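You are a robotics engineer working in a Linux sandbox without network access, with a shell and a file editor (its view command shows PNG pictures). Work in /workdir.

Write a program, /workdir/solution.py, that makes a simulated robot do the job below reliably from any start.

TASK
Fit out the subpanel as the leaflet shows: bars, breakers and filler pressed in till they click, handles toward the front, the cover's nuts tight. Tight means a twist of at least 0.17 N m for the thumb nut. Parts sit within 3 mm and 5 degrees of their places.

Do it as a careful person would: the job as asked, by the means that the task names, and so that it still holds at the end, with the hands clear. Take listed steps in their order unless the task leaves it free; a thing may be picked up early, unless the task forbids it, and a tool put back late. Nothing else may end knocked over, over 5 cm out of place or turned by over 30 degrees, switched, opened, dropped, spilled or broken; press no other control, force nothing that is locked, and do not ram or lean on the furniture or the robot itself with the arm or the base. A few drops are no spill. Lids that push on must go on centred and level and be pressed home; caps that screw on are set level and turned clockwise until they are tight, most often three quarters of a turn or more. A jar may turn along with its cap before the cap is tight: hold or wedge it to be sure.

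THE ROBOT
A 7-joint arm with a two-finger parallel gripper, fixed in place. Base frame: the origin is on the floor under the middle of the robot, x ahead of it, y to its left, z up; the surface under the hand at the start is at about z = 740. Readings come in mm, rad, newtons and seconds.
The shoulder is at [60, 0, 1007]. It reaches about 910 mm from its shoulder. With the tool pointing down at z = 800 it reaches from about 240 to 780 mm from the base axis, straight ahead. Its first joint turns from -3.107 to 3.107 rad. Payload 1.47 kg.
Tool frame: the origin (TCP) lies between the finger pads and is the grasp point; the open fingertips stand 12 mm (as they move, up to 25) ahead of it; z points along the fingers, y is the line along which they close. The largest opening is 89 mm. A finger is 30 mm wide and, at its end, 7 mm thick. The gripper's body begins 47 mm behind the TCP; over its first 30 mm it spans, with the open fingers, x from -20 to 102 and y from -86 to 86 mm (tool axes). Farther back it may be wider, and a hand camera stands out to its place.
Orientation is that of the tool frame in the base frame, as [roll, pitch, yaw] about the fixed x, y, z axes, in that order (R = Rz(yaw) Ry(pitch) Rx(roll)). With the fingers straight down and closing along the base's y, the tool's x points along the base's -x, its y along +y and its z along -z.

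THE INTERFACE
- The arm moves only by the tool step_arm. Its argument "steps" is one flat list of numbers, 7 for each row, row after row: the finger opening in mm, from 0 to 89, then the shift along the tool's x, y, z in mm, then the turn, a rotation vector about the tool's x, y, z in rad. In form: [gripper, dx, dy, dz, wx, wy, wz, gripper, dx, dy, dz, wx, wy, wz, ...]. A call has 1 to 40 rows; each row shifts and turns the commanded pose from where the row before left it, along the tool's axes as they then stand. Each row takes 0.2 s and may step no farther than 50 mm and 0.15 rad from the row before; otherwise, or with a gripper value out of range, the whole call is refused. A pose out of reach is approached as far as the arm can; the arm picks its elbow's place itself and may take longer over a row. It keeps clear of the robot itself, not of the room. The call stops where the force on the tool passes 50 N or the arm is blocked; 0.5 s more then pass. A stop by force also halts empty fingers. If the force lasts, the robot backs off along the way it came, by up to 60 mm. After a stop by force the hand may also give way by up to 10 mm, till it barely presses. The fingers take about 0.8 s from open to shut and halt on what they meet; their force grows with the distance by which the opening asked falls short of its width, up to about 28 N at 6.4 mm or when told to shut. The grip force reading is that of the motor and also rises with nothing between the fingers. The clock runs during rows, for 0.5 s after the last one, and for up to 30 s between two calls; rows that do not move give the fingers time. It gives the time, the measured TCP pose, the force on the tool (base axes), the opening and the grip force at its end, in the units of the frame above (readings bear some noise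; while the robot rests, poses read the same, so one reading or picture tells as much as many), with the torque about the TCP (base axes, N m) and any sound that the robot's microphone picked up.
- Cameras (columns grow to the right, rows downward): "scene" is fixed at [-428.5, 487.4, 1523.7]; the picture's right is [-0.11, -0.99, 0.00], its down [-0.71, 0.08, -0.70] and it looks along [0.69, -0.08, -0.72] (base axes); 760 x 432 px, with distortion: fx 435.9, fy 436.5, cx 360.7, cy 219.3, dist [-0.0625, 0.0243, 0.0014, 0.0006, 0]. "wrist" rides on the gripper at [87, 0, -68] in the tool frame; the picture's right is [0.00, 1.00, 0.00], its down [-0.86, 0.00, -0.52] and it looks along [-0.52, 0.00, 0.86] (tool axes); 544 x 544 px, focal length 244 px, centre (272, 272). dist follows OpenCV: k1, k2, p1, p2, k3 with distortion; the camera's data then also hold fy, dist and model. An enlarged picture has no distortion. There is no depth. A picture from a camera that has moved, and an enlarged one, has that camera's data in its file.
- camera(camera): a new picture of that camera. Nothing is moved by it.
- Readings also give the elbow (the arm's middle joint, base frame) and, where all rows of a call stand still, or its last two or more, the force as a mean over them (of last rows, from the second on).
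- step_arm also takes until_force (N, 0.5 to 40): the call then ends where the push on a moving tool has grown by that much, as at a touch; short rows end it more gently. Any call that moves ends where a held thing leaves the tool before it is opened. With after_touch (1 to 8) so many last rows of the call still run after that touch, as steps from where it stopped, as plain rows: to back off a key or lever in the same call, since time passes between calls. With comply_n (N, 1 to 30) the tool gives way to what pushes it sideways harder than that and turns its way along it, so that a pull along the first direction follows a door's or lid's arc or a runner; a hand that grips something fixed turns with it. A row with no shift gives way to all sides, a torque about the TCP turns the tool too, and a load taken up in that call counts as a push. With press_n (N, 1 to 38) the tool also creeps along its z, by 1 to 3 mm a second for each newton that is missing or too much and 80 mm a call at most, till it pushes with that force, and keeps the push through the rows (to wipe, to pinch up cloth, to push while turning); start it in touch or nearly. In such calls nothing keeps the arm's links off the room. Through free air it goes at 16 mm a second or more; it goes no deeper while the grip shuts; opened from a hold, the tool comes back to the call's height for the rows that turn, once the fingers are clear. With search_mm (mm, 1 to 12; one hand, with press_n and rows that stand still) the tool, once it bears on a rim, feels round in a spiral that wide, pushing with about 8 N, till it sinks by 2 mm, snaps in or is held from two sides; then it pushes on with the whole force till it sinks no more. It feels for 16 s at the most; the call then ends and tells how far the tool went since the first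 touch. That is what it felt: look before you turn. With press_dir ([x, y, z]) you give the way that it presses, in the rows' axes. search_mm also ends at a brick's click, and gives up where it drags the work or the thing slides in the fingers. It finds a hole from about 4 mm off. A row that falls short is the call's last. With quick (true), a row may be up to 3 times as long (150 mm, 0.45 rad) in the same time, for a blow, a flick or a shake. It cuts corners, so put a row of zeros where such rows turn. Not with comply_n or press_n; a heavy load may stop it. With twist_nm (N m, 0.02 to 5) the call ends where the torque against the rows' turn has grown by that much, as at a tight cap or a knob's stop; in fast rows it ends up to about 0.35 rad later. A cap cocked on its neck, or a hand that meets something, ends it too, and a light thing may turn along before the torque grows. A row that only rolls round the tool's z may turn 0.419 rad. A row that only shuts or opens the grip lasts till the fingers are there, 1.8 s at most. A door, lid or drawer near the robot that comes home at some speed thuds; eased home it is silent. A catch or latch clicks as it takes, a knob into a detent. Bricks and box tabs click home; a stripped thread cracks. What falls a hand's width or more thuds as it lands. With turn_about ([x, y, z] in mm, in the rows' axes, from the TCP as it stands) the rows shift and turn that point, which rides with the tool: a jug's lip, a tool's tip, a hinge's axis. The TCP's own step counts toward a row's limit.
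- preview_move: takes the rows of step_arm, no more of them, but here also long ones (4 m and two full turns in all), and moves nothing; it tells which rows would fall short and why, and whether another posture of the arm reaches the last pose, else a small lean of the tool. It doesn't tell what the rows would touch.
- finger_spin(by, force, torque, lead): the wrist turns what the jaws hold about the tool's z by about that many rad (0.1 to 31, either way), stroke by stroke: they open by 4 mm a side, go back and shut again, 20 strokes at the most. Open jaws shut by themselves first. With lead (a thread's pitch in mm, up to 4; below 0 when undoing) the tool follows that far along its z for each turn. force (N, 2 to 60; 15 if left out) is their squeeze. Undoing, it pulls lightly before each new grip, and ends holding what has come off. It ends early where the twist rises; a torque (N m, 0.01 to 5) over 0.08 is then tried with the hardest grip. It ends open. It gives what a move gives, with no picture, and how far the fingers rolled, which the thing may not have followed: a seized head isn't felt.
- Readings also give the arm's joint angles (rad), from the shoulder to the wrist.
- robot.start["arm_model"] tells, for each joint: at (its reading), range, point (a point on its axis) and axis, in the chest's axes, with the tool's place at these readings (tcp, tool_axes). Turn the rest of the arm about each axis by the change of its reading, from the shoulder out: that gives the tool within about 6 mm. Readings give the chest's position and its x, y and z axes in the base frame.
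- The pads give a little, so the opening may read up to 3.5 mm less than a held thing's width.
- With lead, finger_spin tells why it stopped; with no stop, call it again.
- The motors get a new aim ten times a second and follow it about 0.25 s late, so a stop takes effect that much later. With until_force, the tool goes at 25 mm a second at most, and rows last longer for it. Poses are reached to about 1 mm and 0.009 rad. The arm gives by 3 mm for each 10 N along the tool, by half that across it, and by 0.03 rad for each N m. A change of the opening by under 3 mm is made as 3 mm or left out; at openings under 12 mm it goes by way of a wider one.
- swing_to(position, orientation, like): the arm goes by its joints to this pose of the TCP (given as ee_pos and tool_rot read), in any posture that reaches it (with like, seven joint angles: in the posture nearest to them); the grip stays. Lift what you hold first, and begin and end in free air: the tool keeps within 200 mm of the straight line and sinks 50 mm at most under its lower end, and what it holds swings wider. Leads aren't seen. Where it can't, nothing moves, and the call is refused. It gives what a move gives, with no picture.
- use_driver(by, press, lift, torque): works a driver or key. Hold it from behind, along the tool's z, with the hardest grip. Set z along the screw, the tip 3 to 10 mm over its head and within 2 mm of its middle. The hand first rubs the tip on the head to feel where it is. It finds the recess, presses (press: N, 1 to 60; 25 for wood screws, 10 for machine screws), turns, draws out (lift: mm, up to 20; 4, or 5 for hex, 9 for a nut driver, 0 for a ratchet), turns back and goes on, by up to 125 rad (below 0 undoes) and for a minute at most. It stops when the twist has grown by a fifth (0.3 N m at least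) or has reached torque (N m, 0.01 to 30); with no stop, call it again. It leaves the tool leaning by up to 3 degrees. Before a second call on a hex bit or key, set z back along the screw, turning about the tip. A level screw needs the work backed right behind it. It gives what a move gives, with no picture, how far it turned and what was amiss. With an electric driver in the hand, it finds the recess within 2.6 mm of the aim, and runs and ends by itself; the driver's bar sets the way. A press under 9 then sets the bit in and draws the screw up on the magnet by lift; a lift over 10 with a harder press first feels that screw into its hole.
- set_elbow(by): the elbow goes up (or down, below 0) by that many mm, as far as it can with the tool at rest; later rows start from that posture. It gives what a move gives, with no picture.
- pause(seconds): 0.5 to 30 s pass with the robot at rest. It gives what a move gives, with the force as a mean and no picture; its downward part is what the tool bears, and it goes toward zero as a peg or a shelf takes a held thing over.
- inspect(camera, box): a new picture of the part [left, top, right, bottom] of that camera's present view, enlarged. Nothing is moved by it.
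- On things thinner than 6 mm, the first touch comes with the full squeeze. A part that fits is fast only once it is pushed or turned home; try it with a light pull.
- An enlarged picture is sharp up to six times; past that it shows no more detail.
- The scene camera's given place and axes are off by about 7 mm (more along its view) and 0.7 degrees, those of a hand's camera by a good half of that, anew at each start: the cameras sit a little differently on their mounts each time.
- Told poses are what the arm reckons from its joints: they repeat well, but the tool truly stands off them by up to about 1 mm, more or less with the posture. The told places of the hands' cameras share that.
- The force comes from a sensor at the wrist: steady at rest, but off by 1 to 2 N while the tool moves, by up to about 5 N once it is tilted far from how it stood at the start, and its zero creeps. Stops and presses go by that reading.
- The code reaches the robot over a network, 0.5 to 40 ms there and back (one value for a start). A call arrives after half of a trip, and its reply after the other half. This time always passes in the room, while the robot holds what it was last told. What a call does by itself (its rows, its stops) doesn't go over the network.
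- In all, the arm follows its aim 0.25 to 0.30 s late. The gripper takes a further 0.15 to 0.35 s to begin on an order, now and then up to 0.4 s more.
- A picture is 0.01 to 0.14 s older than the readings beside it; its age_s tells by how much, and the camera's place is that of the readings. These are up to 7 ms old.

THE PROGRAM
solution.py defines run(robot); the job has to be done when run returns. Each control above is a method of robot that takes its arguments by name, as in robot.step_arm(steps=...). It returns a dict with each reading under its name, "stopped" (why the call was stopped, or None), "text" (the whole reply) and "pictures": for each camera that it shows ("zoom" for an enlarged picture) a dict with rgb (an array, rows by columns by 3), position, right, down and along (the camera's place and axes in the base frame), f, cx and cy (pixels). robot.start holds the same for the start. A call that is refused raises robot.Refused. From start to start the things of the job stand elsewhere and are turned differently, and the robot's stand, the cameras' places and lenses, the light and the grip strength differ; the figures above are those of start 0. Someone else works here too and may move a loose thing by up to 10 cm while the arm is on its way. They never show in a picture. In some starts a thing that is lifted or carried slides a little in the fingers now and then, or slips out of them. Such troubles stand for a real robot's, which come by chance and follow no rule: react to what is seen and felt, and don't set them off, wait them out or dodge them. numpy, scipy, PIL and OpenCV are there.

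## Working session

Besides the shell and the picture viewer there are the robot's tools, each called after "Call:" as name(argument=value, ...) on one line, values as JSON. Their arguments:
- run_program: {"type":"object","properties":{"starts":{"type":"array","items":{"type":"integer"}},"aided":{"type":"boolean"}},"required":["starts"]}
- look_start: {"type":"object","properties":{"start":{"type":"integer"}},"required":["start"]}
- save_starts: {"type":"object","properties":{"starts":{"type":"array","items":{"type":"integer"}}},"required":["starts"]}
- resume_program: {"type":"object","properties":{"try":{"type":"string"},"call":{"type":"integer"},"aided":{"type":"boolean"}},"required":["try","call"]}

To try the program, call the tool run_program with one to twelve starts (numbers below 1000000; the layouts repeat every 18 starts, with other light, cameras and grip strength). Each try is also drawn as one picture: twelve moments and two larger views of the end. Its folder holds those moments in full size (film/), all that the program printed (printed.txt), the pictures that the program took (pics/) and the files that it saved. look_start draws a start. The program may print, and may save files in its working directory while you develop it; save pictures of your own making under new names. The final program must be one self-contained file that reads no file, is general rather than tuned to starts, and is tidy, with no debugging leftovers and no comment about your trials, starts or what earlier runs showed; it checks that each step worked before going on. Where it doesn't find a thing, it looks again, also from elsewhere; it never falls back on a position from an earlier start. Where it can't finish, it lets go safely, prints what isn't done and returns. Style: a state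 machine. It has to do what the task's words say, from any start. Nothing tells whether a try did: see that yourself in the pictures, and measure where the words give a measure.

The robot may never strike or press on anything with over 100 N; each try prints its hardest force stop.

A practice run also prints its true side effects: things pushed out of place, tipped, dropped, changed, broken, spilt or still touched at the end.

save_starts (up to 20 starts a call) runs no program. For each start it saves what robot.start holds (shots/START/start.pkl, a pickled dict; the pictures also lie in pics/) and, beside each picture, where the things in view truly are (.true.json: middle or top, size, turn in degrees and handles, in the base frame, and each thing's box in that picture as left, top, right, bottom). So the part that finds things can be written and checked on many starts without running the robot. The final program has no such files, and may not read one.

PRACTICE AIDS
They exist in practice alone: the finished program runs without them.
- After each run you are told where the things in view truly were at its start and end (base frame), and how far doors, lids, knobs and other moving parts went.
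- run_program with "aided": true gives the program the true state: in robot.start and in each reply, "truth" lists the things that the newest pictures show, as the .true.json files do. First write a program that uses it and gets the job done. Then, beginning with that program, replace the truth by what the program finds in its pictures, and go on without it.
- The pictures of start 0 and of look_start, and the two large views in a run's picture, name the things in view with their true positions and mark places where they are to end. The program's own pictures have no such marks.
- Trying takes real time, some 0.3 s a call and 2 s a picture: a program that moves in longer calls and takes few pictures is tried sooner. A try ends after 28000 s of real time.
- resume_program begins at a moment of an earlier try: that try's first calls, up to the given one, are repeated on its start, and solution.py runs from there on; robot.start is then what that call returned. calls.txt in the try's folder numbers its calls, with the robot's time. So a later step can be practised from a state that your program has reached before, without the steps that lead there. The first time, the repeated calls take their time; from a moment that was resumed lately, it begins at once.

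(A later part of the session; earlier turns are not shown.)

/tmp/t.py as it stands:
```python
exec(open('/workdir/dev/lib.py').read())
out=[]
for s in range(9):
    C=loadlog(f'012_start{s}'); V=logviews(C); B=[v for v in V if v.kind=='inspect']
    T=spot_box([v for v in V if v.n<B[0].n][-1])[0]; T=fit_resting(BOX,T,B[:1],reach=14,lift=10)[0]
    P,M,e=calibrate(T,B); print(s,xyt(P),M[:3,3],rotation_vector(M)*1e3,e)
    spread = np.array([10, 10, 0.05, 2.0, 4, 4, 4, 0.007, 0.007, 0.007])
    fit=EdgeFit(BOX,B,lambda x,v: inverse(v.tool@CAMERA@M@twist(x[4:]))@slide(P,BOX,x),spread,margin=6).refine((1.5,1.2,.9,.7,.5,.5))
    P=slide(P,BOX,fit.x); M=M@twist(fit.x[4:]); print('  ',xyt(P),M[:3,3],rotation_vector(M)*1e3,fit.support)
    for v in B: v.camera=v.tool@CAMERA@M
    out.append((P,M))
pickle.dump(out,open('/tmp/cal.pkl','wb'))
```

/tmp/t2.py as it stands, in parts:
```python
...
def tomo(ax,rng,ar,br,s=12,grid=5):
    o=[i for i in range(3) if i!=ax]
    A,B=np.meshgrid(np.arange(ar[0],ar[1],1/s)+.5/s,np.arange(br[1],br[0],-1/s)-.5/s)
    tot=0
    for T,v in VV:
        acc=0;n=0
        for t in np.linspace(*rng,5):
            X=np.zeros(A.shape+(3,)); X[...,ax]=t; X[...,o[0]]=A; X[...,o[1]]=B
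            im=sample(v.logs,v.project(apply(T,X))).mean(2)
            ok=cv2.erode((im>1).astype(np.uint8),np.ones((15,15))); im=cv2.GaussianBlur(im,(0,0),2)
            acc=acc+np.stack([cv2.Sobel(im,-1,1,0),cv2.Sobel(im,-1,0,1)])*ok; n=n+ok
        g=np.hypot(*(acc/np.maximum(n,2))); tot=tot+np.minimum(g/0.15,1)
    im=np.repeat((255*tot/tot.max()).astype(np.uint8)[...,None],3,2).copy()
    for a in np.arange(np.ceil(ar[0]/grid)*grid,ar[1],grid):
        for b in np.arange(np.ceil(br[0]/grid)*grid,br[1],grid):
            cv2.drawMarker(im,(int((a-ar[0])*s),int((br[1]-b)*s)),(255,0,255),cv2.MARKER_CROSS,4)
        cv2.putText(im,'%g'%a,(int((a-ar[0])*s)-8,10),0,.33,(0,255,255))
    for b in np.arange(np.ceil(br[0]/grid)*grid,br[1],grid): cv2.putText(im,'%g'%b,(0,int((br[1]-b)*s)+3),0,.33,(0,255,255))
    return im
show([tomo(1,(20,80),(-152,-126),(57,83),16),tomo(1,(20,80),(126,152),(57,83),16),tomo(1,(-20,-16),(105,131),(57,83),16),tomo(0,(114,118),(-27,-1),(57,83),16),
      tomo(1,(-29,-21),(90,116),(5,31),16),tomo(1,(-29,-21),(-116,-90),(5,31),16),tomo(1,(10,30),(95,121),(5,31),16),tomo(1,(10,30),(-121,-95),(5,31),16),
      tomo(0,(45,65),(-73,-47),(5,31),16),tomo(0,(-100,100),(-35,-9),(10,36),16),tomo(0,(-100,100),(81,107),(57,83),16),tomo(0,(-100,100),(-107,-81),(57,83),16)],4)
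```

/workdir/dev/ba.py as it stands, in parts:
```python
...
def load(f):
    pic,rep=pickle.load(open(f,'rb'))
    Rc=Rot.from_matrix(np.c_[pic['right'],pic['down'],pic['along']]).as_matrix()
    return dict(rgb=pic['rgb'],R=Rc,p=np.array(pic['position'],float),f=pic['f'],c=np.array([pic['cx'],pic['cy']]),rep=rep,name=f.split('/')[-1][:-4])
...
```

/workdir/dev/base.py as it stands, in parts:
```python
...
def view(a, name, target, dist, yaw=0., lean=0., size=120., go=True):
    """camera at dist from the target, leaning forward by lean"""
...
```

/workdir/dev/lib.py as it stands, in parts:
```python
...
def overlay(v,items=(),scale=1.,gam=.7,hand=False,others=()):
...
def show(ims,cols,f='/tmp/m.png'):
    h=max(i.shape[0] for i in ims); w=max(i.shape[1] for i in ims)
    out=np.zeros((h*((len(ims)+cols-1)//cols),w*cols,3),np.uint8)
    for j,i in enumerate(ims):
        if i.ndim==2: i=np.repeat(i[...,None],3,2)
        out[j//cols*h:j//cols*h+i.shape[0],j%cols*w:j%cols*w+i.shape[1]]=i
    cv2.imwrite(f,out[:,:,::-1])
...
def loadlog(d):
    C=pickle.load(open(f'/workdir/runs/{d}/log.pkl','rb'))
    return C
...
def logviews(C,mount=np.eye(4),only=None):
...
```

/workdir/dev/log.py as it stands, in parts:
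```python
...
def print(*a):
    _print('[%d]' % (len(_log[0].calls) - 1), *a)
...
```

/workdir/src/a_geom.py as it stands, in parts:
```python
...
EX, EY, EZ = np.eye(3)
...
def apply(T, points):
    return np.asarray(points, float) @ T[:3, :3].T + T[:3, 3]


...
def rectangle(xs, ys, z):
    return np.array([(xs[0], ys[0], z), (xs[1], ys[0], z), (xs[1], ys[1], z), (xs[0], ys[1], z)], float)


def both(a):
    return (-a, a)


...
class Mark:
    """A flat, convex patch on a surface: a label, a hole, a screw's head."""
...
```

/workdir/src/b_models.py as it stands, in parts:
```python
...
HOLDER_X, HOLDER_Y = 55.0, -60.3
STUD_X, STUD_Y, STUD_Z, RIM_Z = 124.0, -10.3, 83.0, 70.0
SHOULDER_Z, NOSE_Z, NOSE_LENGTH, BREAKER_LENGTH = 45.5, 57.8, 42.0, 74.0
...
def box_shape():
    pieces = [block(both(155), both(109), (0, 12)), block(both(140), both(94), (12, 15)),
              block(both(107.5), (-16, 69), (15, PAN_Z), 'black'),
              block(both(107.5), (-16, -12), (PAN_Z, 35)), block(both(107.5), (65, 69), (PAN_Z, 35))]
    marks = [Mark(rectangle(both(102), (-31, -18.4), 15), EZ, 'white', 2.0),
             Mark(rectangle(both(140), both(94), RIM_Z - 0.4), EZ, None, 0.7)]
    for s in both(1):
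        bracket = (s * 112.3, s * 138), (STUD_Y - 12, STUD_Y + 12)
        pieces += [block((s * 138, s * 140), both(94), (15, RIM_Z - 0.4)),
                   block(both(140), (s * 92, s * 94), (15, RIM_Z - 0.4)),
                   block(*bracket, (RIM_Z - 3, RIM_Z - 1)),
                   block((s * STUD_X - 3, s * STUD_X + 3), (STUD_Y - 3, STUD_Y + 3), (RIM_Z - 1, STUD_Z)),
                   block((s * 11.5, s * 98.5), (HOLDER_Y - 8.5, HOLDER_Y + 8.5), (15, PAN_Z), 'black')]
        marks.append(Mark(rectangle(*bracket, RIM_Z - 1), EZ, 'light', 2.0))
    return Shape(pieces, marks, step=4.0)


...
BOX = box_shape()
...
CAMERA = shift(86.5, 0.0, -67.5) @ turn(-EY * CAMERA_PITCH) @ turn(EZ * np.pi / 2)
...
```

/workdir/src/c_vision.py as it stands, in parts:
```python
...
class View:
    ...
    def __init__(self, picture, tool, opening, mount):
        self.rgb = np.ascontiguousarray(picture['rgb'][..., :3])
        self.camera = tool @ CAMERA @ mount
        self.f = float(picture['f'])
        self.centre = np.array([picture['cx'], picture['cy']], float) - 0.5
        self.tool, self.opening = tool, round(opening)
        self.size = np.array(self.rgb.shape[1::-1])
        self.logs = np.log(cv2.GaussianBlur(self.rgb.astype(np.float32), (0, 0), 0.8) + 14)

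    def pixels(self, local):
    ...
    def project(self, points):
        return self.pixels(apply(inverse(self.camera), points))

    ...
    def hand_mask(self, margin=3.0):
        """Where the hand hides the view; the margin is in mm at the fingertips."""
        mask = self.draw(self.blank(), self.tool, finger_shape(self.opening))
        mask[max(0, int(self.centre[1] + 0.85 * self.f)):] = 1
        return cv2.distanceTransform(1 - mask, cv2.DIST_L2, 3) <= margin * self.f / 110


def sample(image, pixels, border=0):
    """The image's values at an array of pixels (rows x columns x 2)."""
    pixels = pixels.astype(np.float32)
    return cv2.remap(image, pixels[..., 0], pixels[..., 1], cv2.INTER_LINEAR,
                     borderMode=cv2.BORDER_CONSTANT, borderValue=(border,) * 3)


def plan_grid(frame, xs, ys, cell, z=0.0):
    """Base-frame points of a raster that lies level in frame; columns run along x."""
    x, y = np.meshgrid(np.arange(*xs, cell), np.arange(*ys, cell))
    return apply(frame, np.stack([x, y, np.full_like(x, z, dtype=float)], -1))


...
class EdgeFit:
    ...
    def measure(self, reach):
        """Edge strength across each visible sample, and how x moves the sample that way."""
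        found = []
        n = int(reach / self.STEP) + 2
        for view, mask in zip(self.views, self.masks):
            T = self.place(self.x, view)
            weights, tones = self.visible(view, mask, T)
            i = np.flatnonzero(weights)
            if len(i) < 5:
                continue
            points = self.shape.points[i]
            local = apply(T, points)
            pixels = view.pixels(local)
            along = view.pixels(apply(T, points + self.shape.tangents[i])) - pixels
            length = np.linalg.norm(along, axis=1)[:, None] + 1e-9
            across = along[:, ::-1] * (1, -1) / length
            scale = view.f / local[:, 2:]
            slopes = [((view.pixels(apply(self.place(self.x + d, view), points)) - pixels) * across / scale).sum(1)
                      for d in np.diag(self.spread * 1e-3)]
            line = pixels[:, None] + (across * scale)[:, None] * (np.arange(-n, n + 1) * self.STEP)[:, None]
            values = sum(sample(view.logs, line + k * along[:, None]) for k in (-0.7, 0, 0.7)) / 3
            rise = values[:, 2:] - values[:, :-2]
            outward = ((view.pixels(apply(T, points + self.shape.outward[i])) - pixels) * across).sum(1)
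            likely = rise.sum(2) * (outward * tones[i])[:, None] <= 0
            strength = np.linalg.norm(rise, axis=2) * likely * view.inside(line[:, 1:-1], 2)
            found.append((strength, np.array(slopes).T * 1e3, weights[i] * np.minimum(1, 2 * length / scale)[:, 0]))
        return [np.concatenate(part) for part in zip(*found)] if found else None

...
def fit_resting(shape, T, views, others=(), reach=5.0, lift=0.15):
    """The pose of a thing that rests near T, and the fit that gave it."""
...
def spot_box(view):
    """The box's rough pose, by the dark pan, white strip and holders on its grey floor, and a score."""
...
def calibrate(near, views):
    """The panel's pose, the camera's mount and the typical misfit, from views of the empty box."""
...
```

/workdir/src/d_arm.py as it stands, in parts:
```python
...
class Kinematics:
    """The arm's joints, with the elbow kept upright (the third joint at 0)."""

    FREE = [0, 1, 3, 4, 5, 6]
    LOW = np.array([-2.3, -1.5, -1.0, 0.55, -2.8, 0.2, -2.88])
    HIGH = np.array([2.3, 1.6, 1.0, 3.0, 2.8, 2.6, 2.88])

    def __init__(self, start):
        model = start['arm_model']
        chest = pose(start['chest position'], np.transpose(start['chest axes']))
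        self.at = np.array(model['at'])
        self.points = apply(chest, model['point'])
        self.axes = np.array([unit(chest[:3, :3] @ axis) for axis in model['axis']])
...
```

View /tmp/m.png

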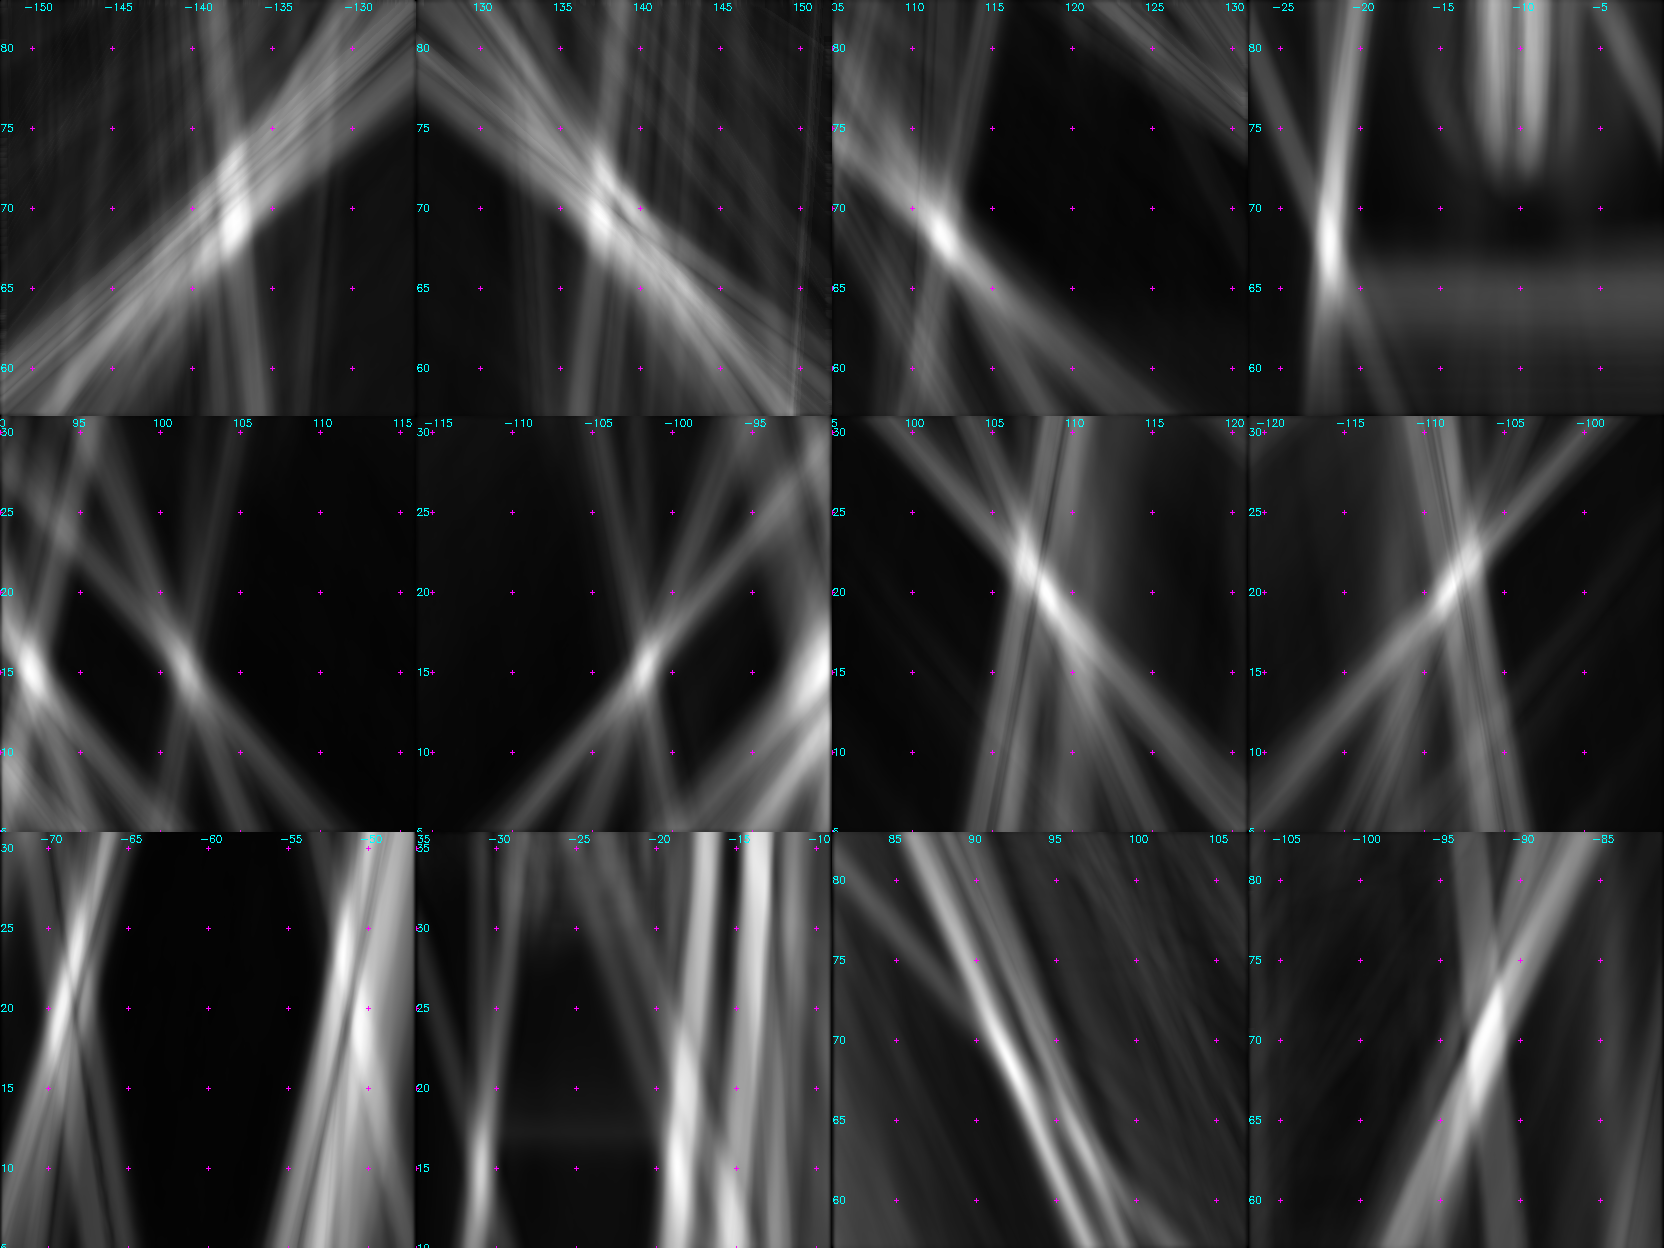

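```bash
cd /workdir; python - <<'E'
p='/workdir/src/c_vision.py'; s=open(p).read()
s=s.replace('''        self.logs = np.log(cv2.GaussianBlur(self.rgb.astype(np.float32), (0, 0), 0.8) + 14)
''','''        self.smooth = cv2.GaussianBlur(self.rgb.astype(np.float32), (0, 0), 0.8) + 14
        self.logs = np.log(self.smooth)
''')
s=s.replace('''            values = sum(sample(view.logs, line + k * along[:, None]) for k in (-0.7, 0, 0.7)) / 3
            rise = values[:, 2:] - values[:, :-2]
''','''            values = sum(sample(view.smooth, line + k * along[:, None]) for k in (-0.7, 0, 0.7))
            around = ndimage.uniform_filter1d(values.mean(2), 25, axis=1)[:, 1:-1] + 1
            rise = (values[:, 2:] - values[:, :-2]) * (np.maximum(1, 1.5 / scale) / around)[..., None]
''')
open(p,'w').write(s)
p='/workdir/src/b_models.py'; s=open(p).read()
s=s.replace('''    marks = [Mark(rectangle(both(102), (-31, -18.4), 15), EZ, 'white', 2.0),
             Mark(rectangle(both(140), both(94), RIM_Z - 0.4), EZ, None, 0.7)]''','''    marks = [Mark(rectangle(both(101.6), (-31, -18.5), 15), EZ, 'white', 2.0),
             Mark(rectangle(both(137.7), both(91.9), 69.3), EZ, 'black', 0.7)]''')
s=s.replace("bracket = (s * 112.3, s * 138), (STUD_Y - 12, STUD_Y + 12)","bracket = (s * 112, s * 138), (-22, 1.6)")
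s=s.replace("(15, RIM_Z - 0.4)","(15, 69.2)").replace("(RIM_Z - 3, RIM_Z - 1))","(66.5, 68.4))").replace("rectangle(*bracket, RIM_Z - 1)","rectangle(*bracket, 68.4)").replace("(RIM_Z - 1, STUD_Z)","(68.4, STUD_Z)")
s=s.replace("(HOLDER_Y - 8.5, HOLDER_Y + 8.5)","(HOLDER_Y - 8.7, HOLDER_Y + 8.7)").replace("-60.3","-60.0")
open(p,'w').write(s)
E
python /tmp/t.py; sed -i 's/im=sample(v.logs,v.project(apply(T,X))).mean(2)/im=sample(v.smooth,v.project(apply(T,X))).mean(2)\/100/; s/(im>1)/(im>.1)/; s/tomo(1,(-29,-21),(-116,-90),(5,31),16)/tomo(0,(114,118),(-12,14),(57,83),16)/; s/tomo(1,(10,30),(-121,-95),(5,31),16)/tomo(0,(-100,100),(56,82),(15,41),16)/' /tmp/t2.py; rm /tmp/m.png; python /tmp/t2.py
```

```text
0 [303.399 445.896 741.204 -44.939] [-4.064  3.933 -1.318] [-5.381  2.979  4.708] 0.5143305232862065
   [303.411 445.812 741.648 -44.97 ] [-3.671  3.729 -1.626] [-6.398  1.56   5.02 ] 0.712005321242265
1 [480.917  -0.965 740.222 -90.04 ] [ 1.089 -2.125  5.91 ] [-0.361 -4.623 -1.033] 0.6843269050248663
   [480.884  -0.845 740.385 -90.052] [ 1.191 -1.527  5.362] [ 1.16  -4.666 -0.804] 0.6540479881003789
2 [339.046 409.918 740.231 -44.945] [ 1.216 -0.471 -6.329] [-2.191  1.202  2.956] 0.4905969110323833
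   [339.077 409.956 739.862 -44.937] [ 1.546 -0.629 -5.983] [-2.171  0.205  2.553] 0.6666035509528218
3 [410.133 339.233 740.447 -45.041] [-1.548  3.096  2.236] [-3.409  2.559  2.27 ] 0.4481628900700457
   [410.119 339.259 740.34  -45.038] [-1.315  3.516  2.194] [-2.066  1.864  2.093] 0.7355570400000224
4 [374.801 515.944 740.179 -45.075] [-1.815  0.222 -3.334] [-8.154 -0.965  2.827] 0.3904371727430827
   [374.772 515.95  740.337 -45.085] [-1.615  0.326 -3.476] [-7.91  -1.648  2.913] 0.7166156900500038
5 [409.463 340.242 740.311 -44.871] [ 1.549 -4.269  1.286] [-9.085  4.764 -0.442] 0.485968287237614
   [409.48  340.258 740.322 -44.829] [ 1.002 -4.68   1.552] [-10.221   6.784  -0.83 ] 0.6993820072164774
6 [480.42  409.395 739.724 -45.039] [-3.224  1.56  -3.646] [-0.792 -1.65  -6.982] 0.49873420090533344
   [480.486 409.453 739.153 -45.006] [-3.115  1.702 -3.107] [ 0.337 -1.918 -7.719] 0.7191931177970228
7 [445.208 374.42  740.135 -44.904] [-3.064  0.062  2.049] [-12.082   4.549   2.031] 0.5797005447230043
   [445.189 374.532 739.439 -44.924] [-3.235  0.099  2.769] [-11.551   4.972   2.503] 0.6842041625598047
8 [374.964 444.501 739.938 -45.035] [ 0.158 -1.505 -3.982] [-2.257 -6.435  6.511] 0.4826502982964411
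   [374.993 444.607 739.251 -45.059] [ 0.502 -1.037 -3.392] [-0.407 -7.254  6.666] 0.682919718647747
```

View /tmp/m.png

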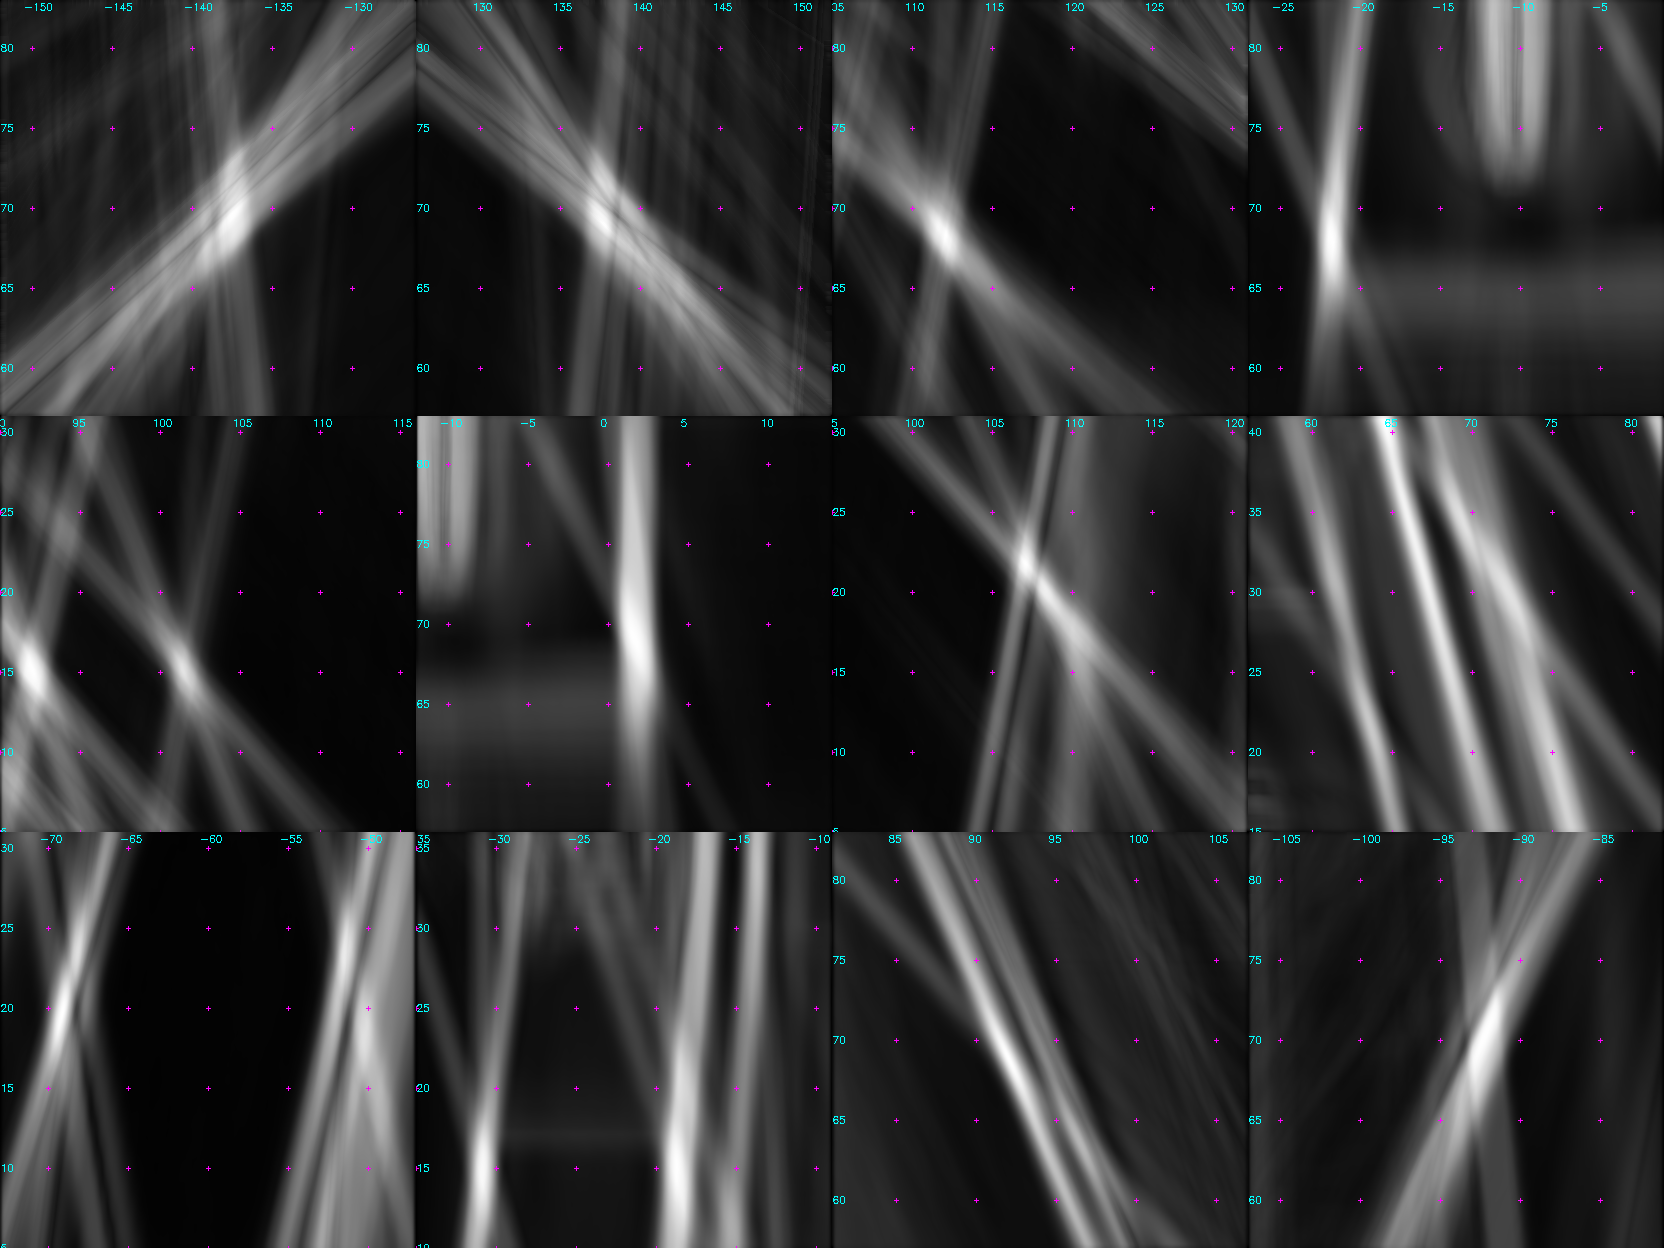

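```bash
cd /workdir; sed -i 's/124.0, -10.3, 83.0/124.0, -10.0, 83.0/; s/(-22, 1.6)/(STUD_Y - 11.9, STUD_Y + 11.9)/; s/(-31, -18.5)/(-31, -18.7)/' src/b_models.py
cat > /tmp/t3.py <<'E'
exec(open('/workdir/dev/lib.py').read())
ims=[]
for s in range(9):
    C=loadlog(f'012_start{s}'); V=logviews(C); B=[v for v in V if v.kind=='inspect']
    T=spot_box([v for v in V if v.n<B[0].n][-1])[0]; T=fit_resting(BOX,T,B[:1],reach=14,lift=10)[0]
    P,M,e=calibrate(T,B)
    for v in V: v.camera=v.tool@CAMERA@M
    k=10; Y,Z=np.meshgrid(np.arange(35,65,1/k),np.arange(22,-18,-1/k))
    row=[]; res=[]
    for sg in (-1,1):
        acc=np.median([sample(v.smooth,v.project(apply(v.tool,np.stack([Y*0+15,sg*Y,Z],-1)))) for v in V if v.kind=='camera'],axis=0)
        g=acc.mean(2)
        # tip edge and inner edge
        pz=np.abs(np.gradient(g[:,100:125].mean(1))); z=Z[pz.argmax(),0]
        py=np.abs(np.gradient(g[300:380].mean(0)))[:150]; y=Y[0,py.argmax()]
        res+=[y,z]
        im=np.clip(acc*1.4,0,255).astype(np.uint8)
        for a in range(35,65,5):
            for b in range(-15,22,5): cv2.drawMarker(im,(int((a-35)*k),int((22-b)*k)),(255,0,255),cv2.MARKER_CROSS,4)
        row.append(im[:,::sg])
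    print(s,C[3][2].get('finger_gap',C[2][2].get('finger_gap')),np.array(res),M[:3,3])
    ims.append(np.hstack(row))
show(ims,3)
E
rm /tmp/m.png; python /tmp/t3.py
```

```text
0 88.8 [47.5 11.6 47.5 11.3] [-4.055  3.849 -1.33 ]
1 88.8 [47.5 11.4 47.5 11.6] [ 1.048 -2.458  5.913]
2 88.8 [47.5 11.2 47.5 10.8] [ 1.268 -0.644 -6.35 ]
3 88.9 [47.5 11.4 47.6 11.5] [-1.542  2.935  2.208]
4 88.9 [47.5 11.3 47.5 11. ] [-1.817  0.049 -3.352]
5 88.7 [47.4 10.9 47.5 11.4] [ 1.575 -4.467  1.283]
6 88.7 [47.4 11.2 44.6 10.9] [-3.217  1.346 -3.593]
7 88.9 [44.4 10.7 47.2 10.9] [-3.033 -0.123  2.055]
8 88.8 [47.3 10.9 47.2 10.9] [ 0.156 -1.678 -3.981]
```

View /tmp/m.png

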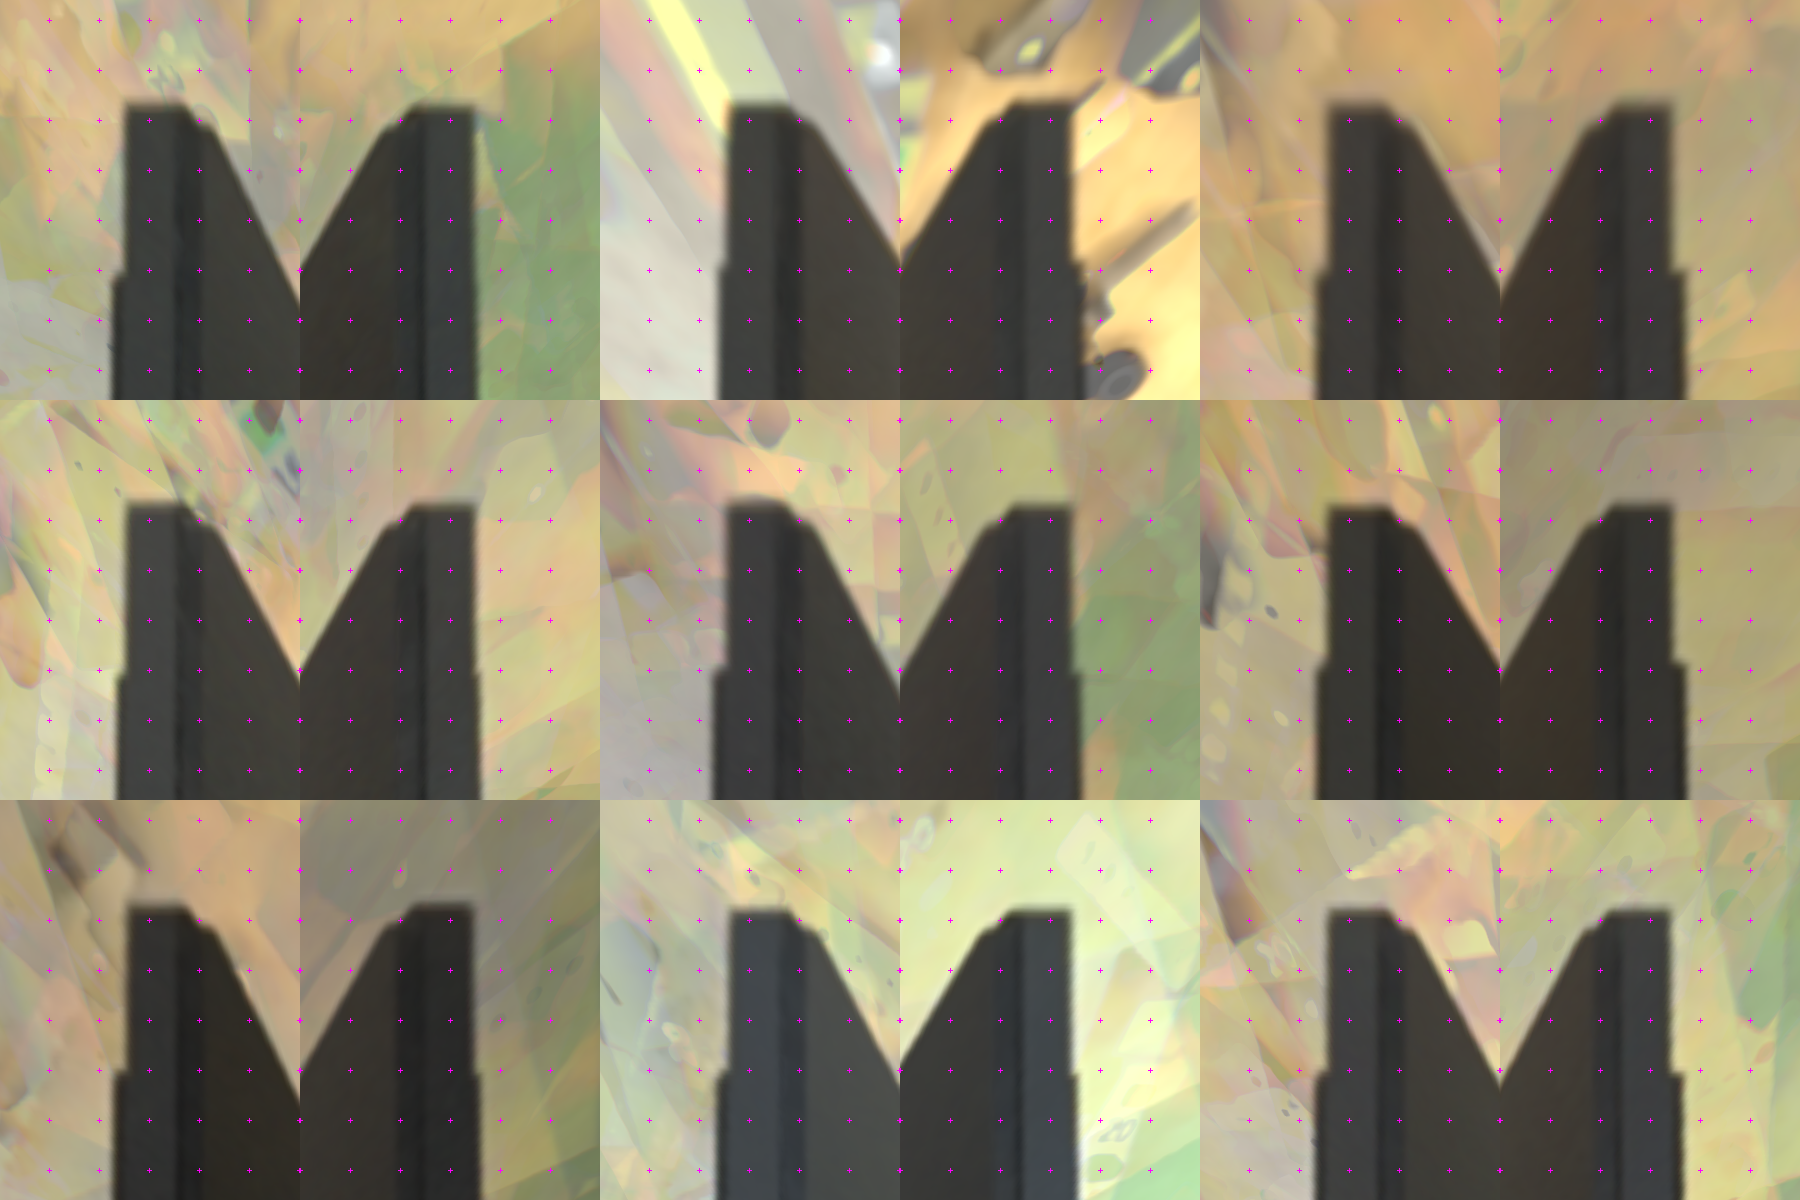

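```bash
cd /workdir; sed -i 's/LOW = np.array(\[-2.3, -1.5,/LOW = np.array([-2.3, -1.0,/' src/d_arm.py
cat >> dev/lib.py <<'E'
def survey(d):
    """panel, mount, survey views, truth"""
    f=f'/workdir/runs/{d}/cal.pkl'; C=loadlog(d); V=logviews(C); B=[v for v in V if v.kind=='inspect']
    if not os.path.exists(f):
        T=spot_box([v for v in V if v.n<B[0].n][-1])[0]; T=fit_resting(BOX,T,B[:1],reach=14,lift=10)[0]
        pickle.dump(calibrate(T,B)[:2],open(f,'wb'))
    P,M=pickle.load(open(f,'rb'))
    for v in V: v.camera=v.tool@CAMERA@M
    s=int(d.split('start')[1])%18
    truth=json.load(open(f'/workdir/shots/{s}/pics/000_scene.true.json'))['things']
    return P,M,[v for v in V if v.n>B[-1].n],truth
E
cat > /tmp/t.py <<'E'
exec(open('/workdir/dev/lib.py').read())
P,M,V,truth=survey('012_start6')
show([overlay(v,[],1,1,hand=True) for v in V],3)
E
rm /tmp/m.png; python /tmp/t.py
```

```text
(no output)
```

View /tmp/m.png

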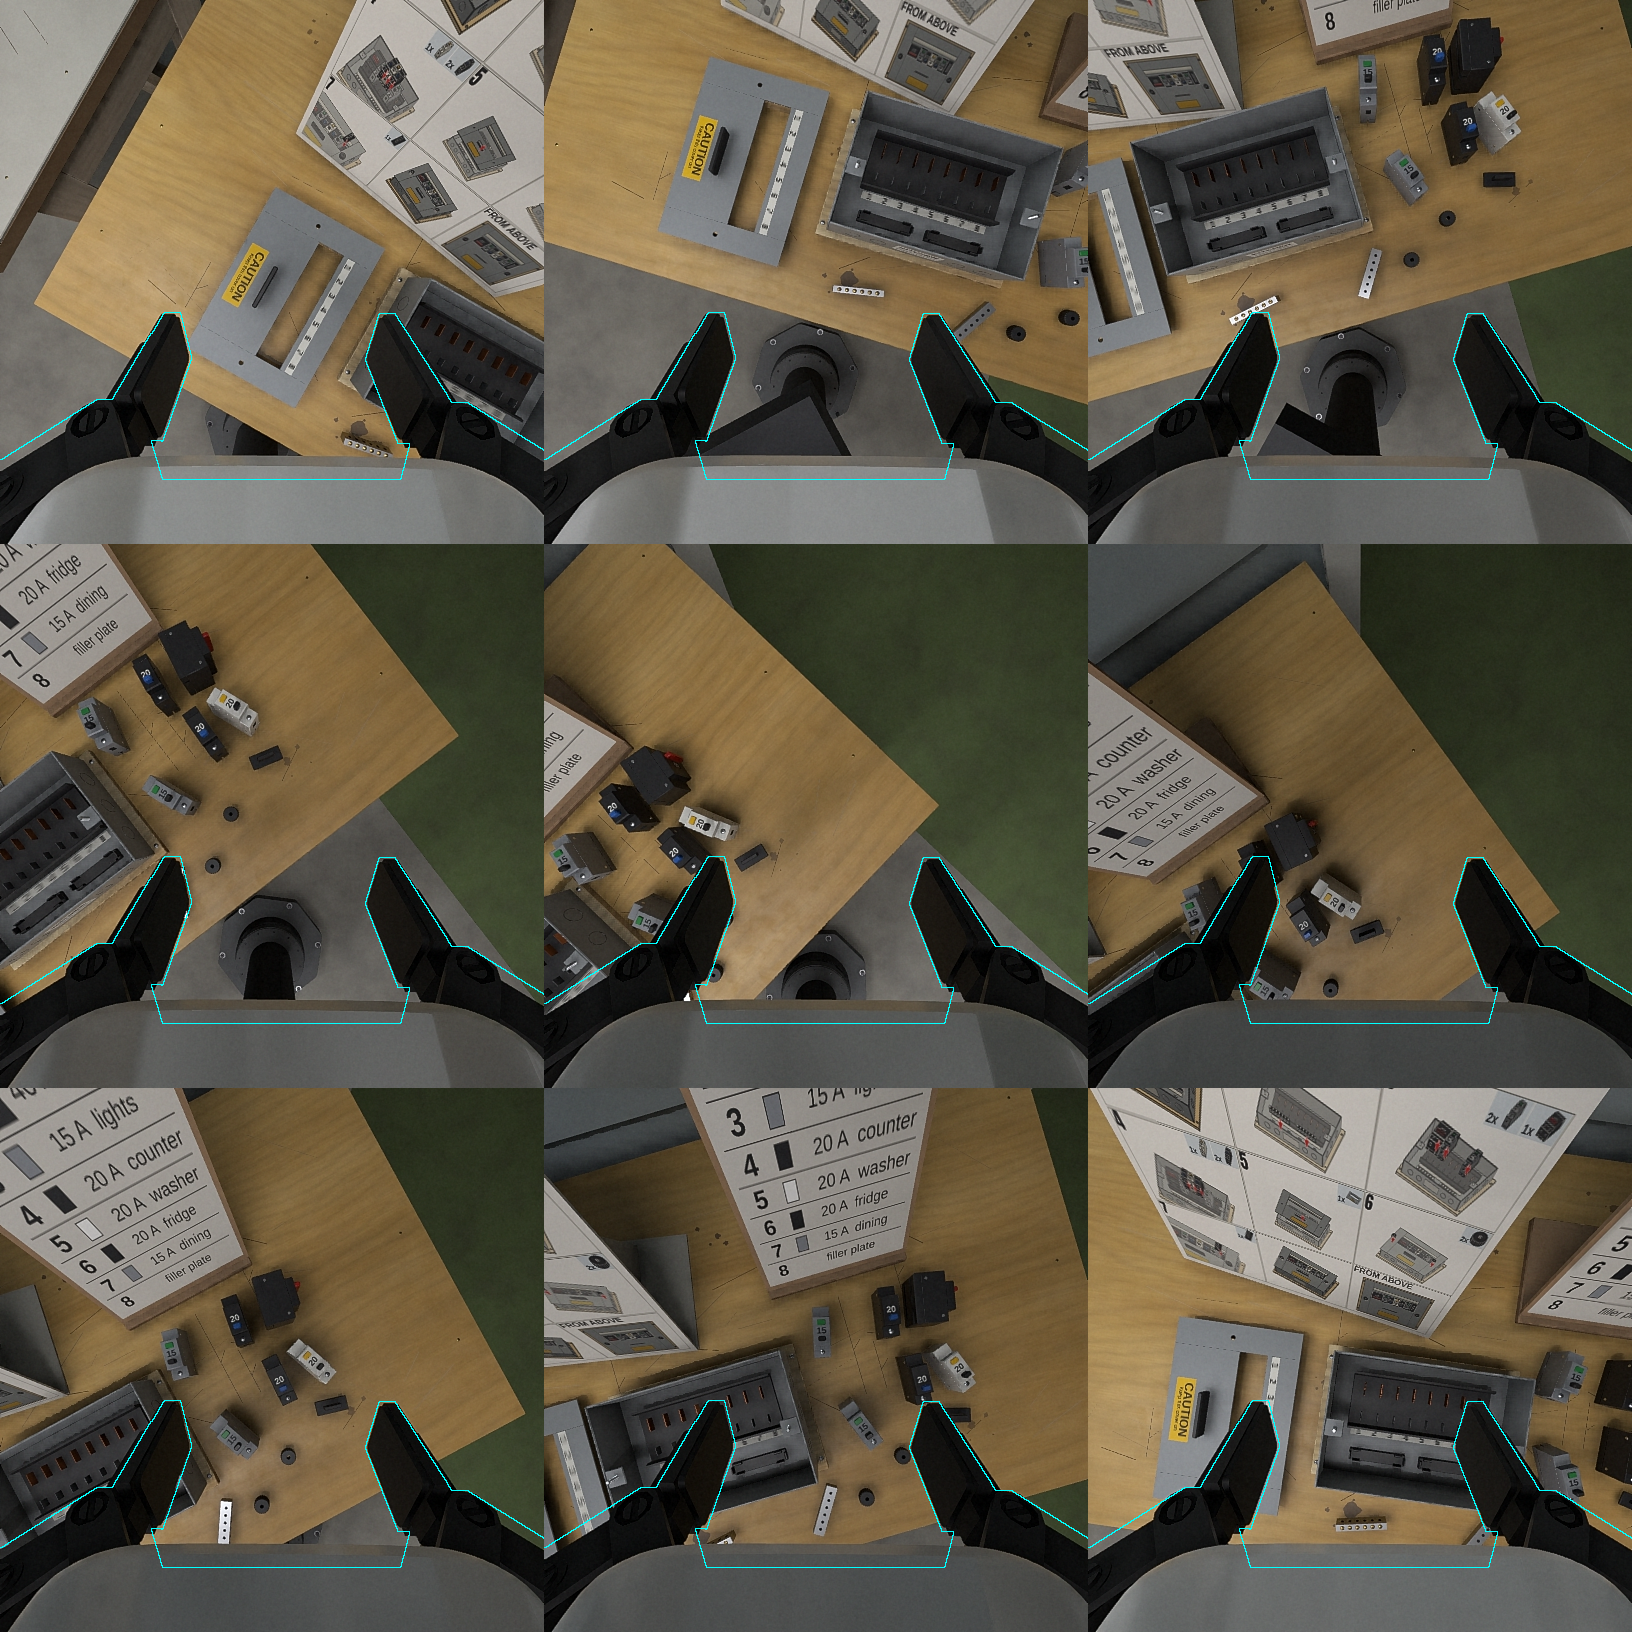

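```bash
cd /workdir; sed -i 's/0.85 \* self.f/0.72 * self.f/' src/c_vision.py
cat > /tmp/t.py <<'E'
exec(open('/workdir/dev/lib.py').read())
ims=[]
for s in (0,3,6,7):
    P,M,V,truth=survey(f'012_start{s}')
    G=plan_grid(P,(-500,700),(-260,330),1.5,3)
    W=[];S=[];I=[]
    for v in V:
        c=v.logs[...,0]-v.logs[...,2]; ok=~v.hand_mask(6)
        lev=np.median(c[ok&(c>.35)]); pal=np.median(c[490:530,230:310])
        print(s,round(lev,2),round(pal,2),np.median((v.logs[...,0]-v.logs[...,1])[ok&(c>.35)]).round(2),end=' | ')
        px=v.project(G); W.append(sample(np.float32(np.clip(c/lev,0,1)),px)); S.append(sample(np.float32(ok),px)>.99)
    print()
    W=np.array(W); S=np.array(S)
    ims+=[np.uint8(255*(W*S).max(0))[::-1],np.uint8(255*(W*S).sum(0)/np.maximum(S.sum(0),1))[::-1]]
show(ims,2)
E
rm /tmp/m.png; python /tmp/t.py
```

```text
0 0.58 0.0 0.15 | 0 0.59 0.0 0.15 | 0 0.55 -0.03 0.15 | 0 0.55 -0.07 0.14 | 0 0.56 -0.09 0.14 | 0 0.54 -0.09 0.14 | 0 0.54 -0.08 0.14 | 0 0.54 -0.05 0.14 | 0 0.57 -0.02 0.15 | 
3 0.59 -0.01 0.18 | 3 0.6 -0.01 0.18 | 3 0.59 -0.0 0.18 | 3 0.6 -0.0 0.18 | 3 0.6 -0.01 0.18 | 3 0.58 -0.02 0.17 | 3 0.58 -0.01 0.18 | 3 0.58 -0.02 0.18 | 3 0.57 -0.02 0.18 | 
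6 0.58 -0.01 0.18 | 6 0.61 -0.01 0.19 | 6 0.62 0.0 0.2 | 6 0.62 0.01 0.2 | 6 0.61 0.0 0.2 | 6 0.59 -0.01 0.19 | 6 0.6 -0.02 0.19 | 6 0.61 -0.02 0.19 | 6 0.58 -0.02 0.18 | 
7 0.49 -0.12 0.12 | 7 0.49 -0.13 0.12 | 7 0.44 -0.16 0.11 | 7 0.44 -0.17 0.11 | 7 0.45 -0.13 0.11 | 7 0.44 -0.18 0.1 | 7 0.43 -0.18 0.1 | 7 0.42 -0.18 0.1 | 7 0.46 -0.15 0.12 | 
```

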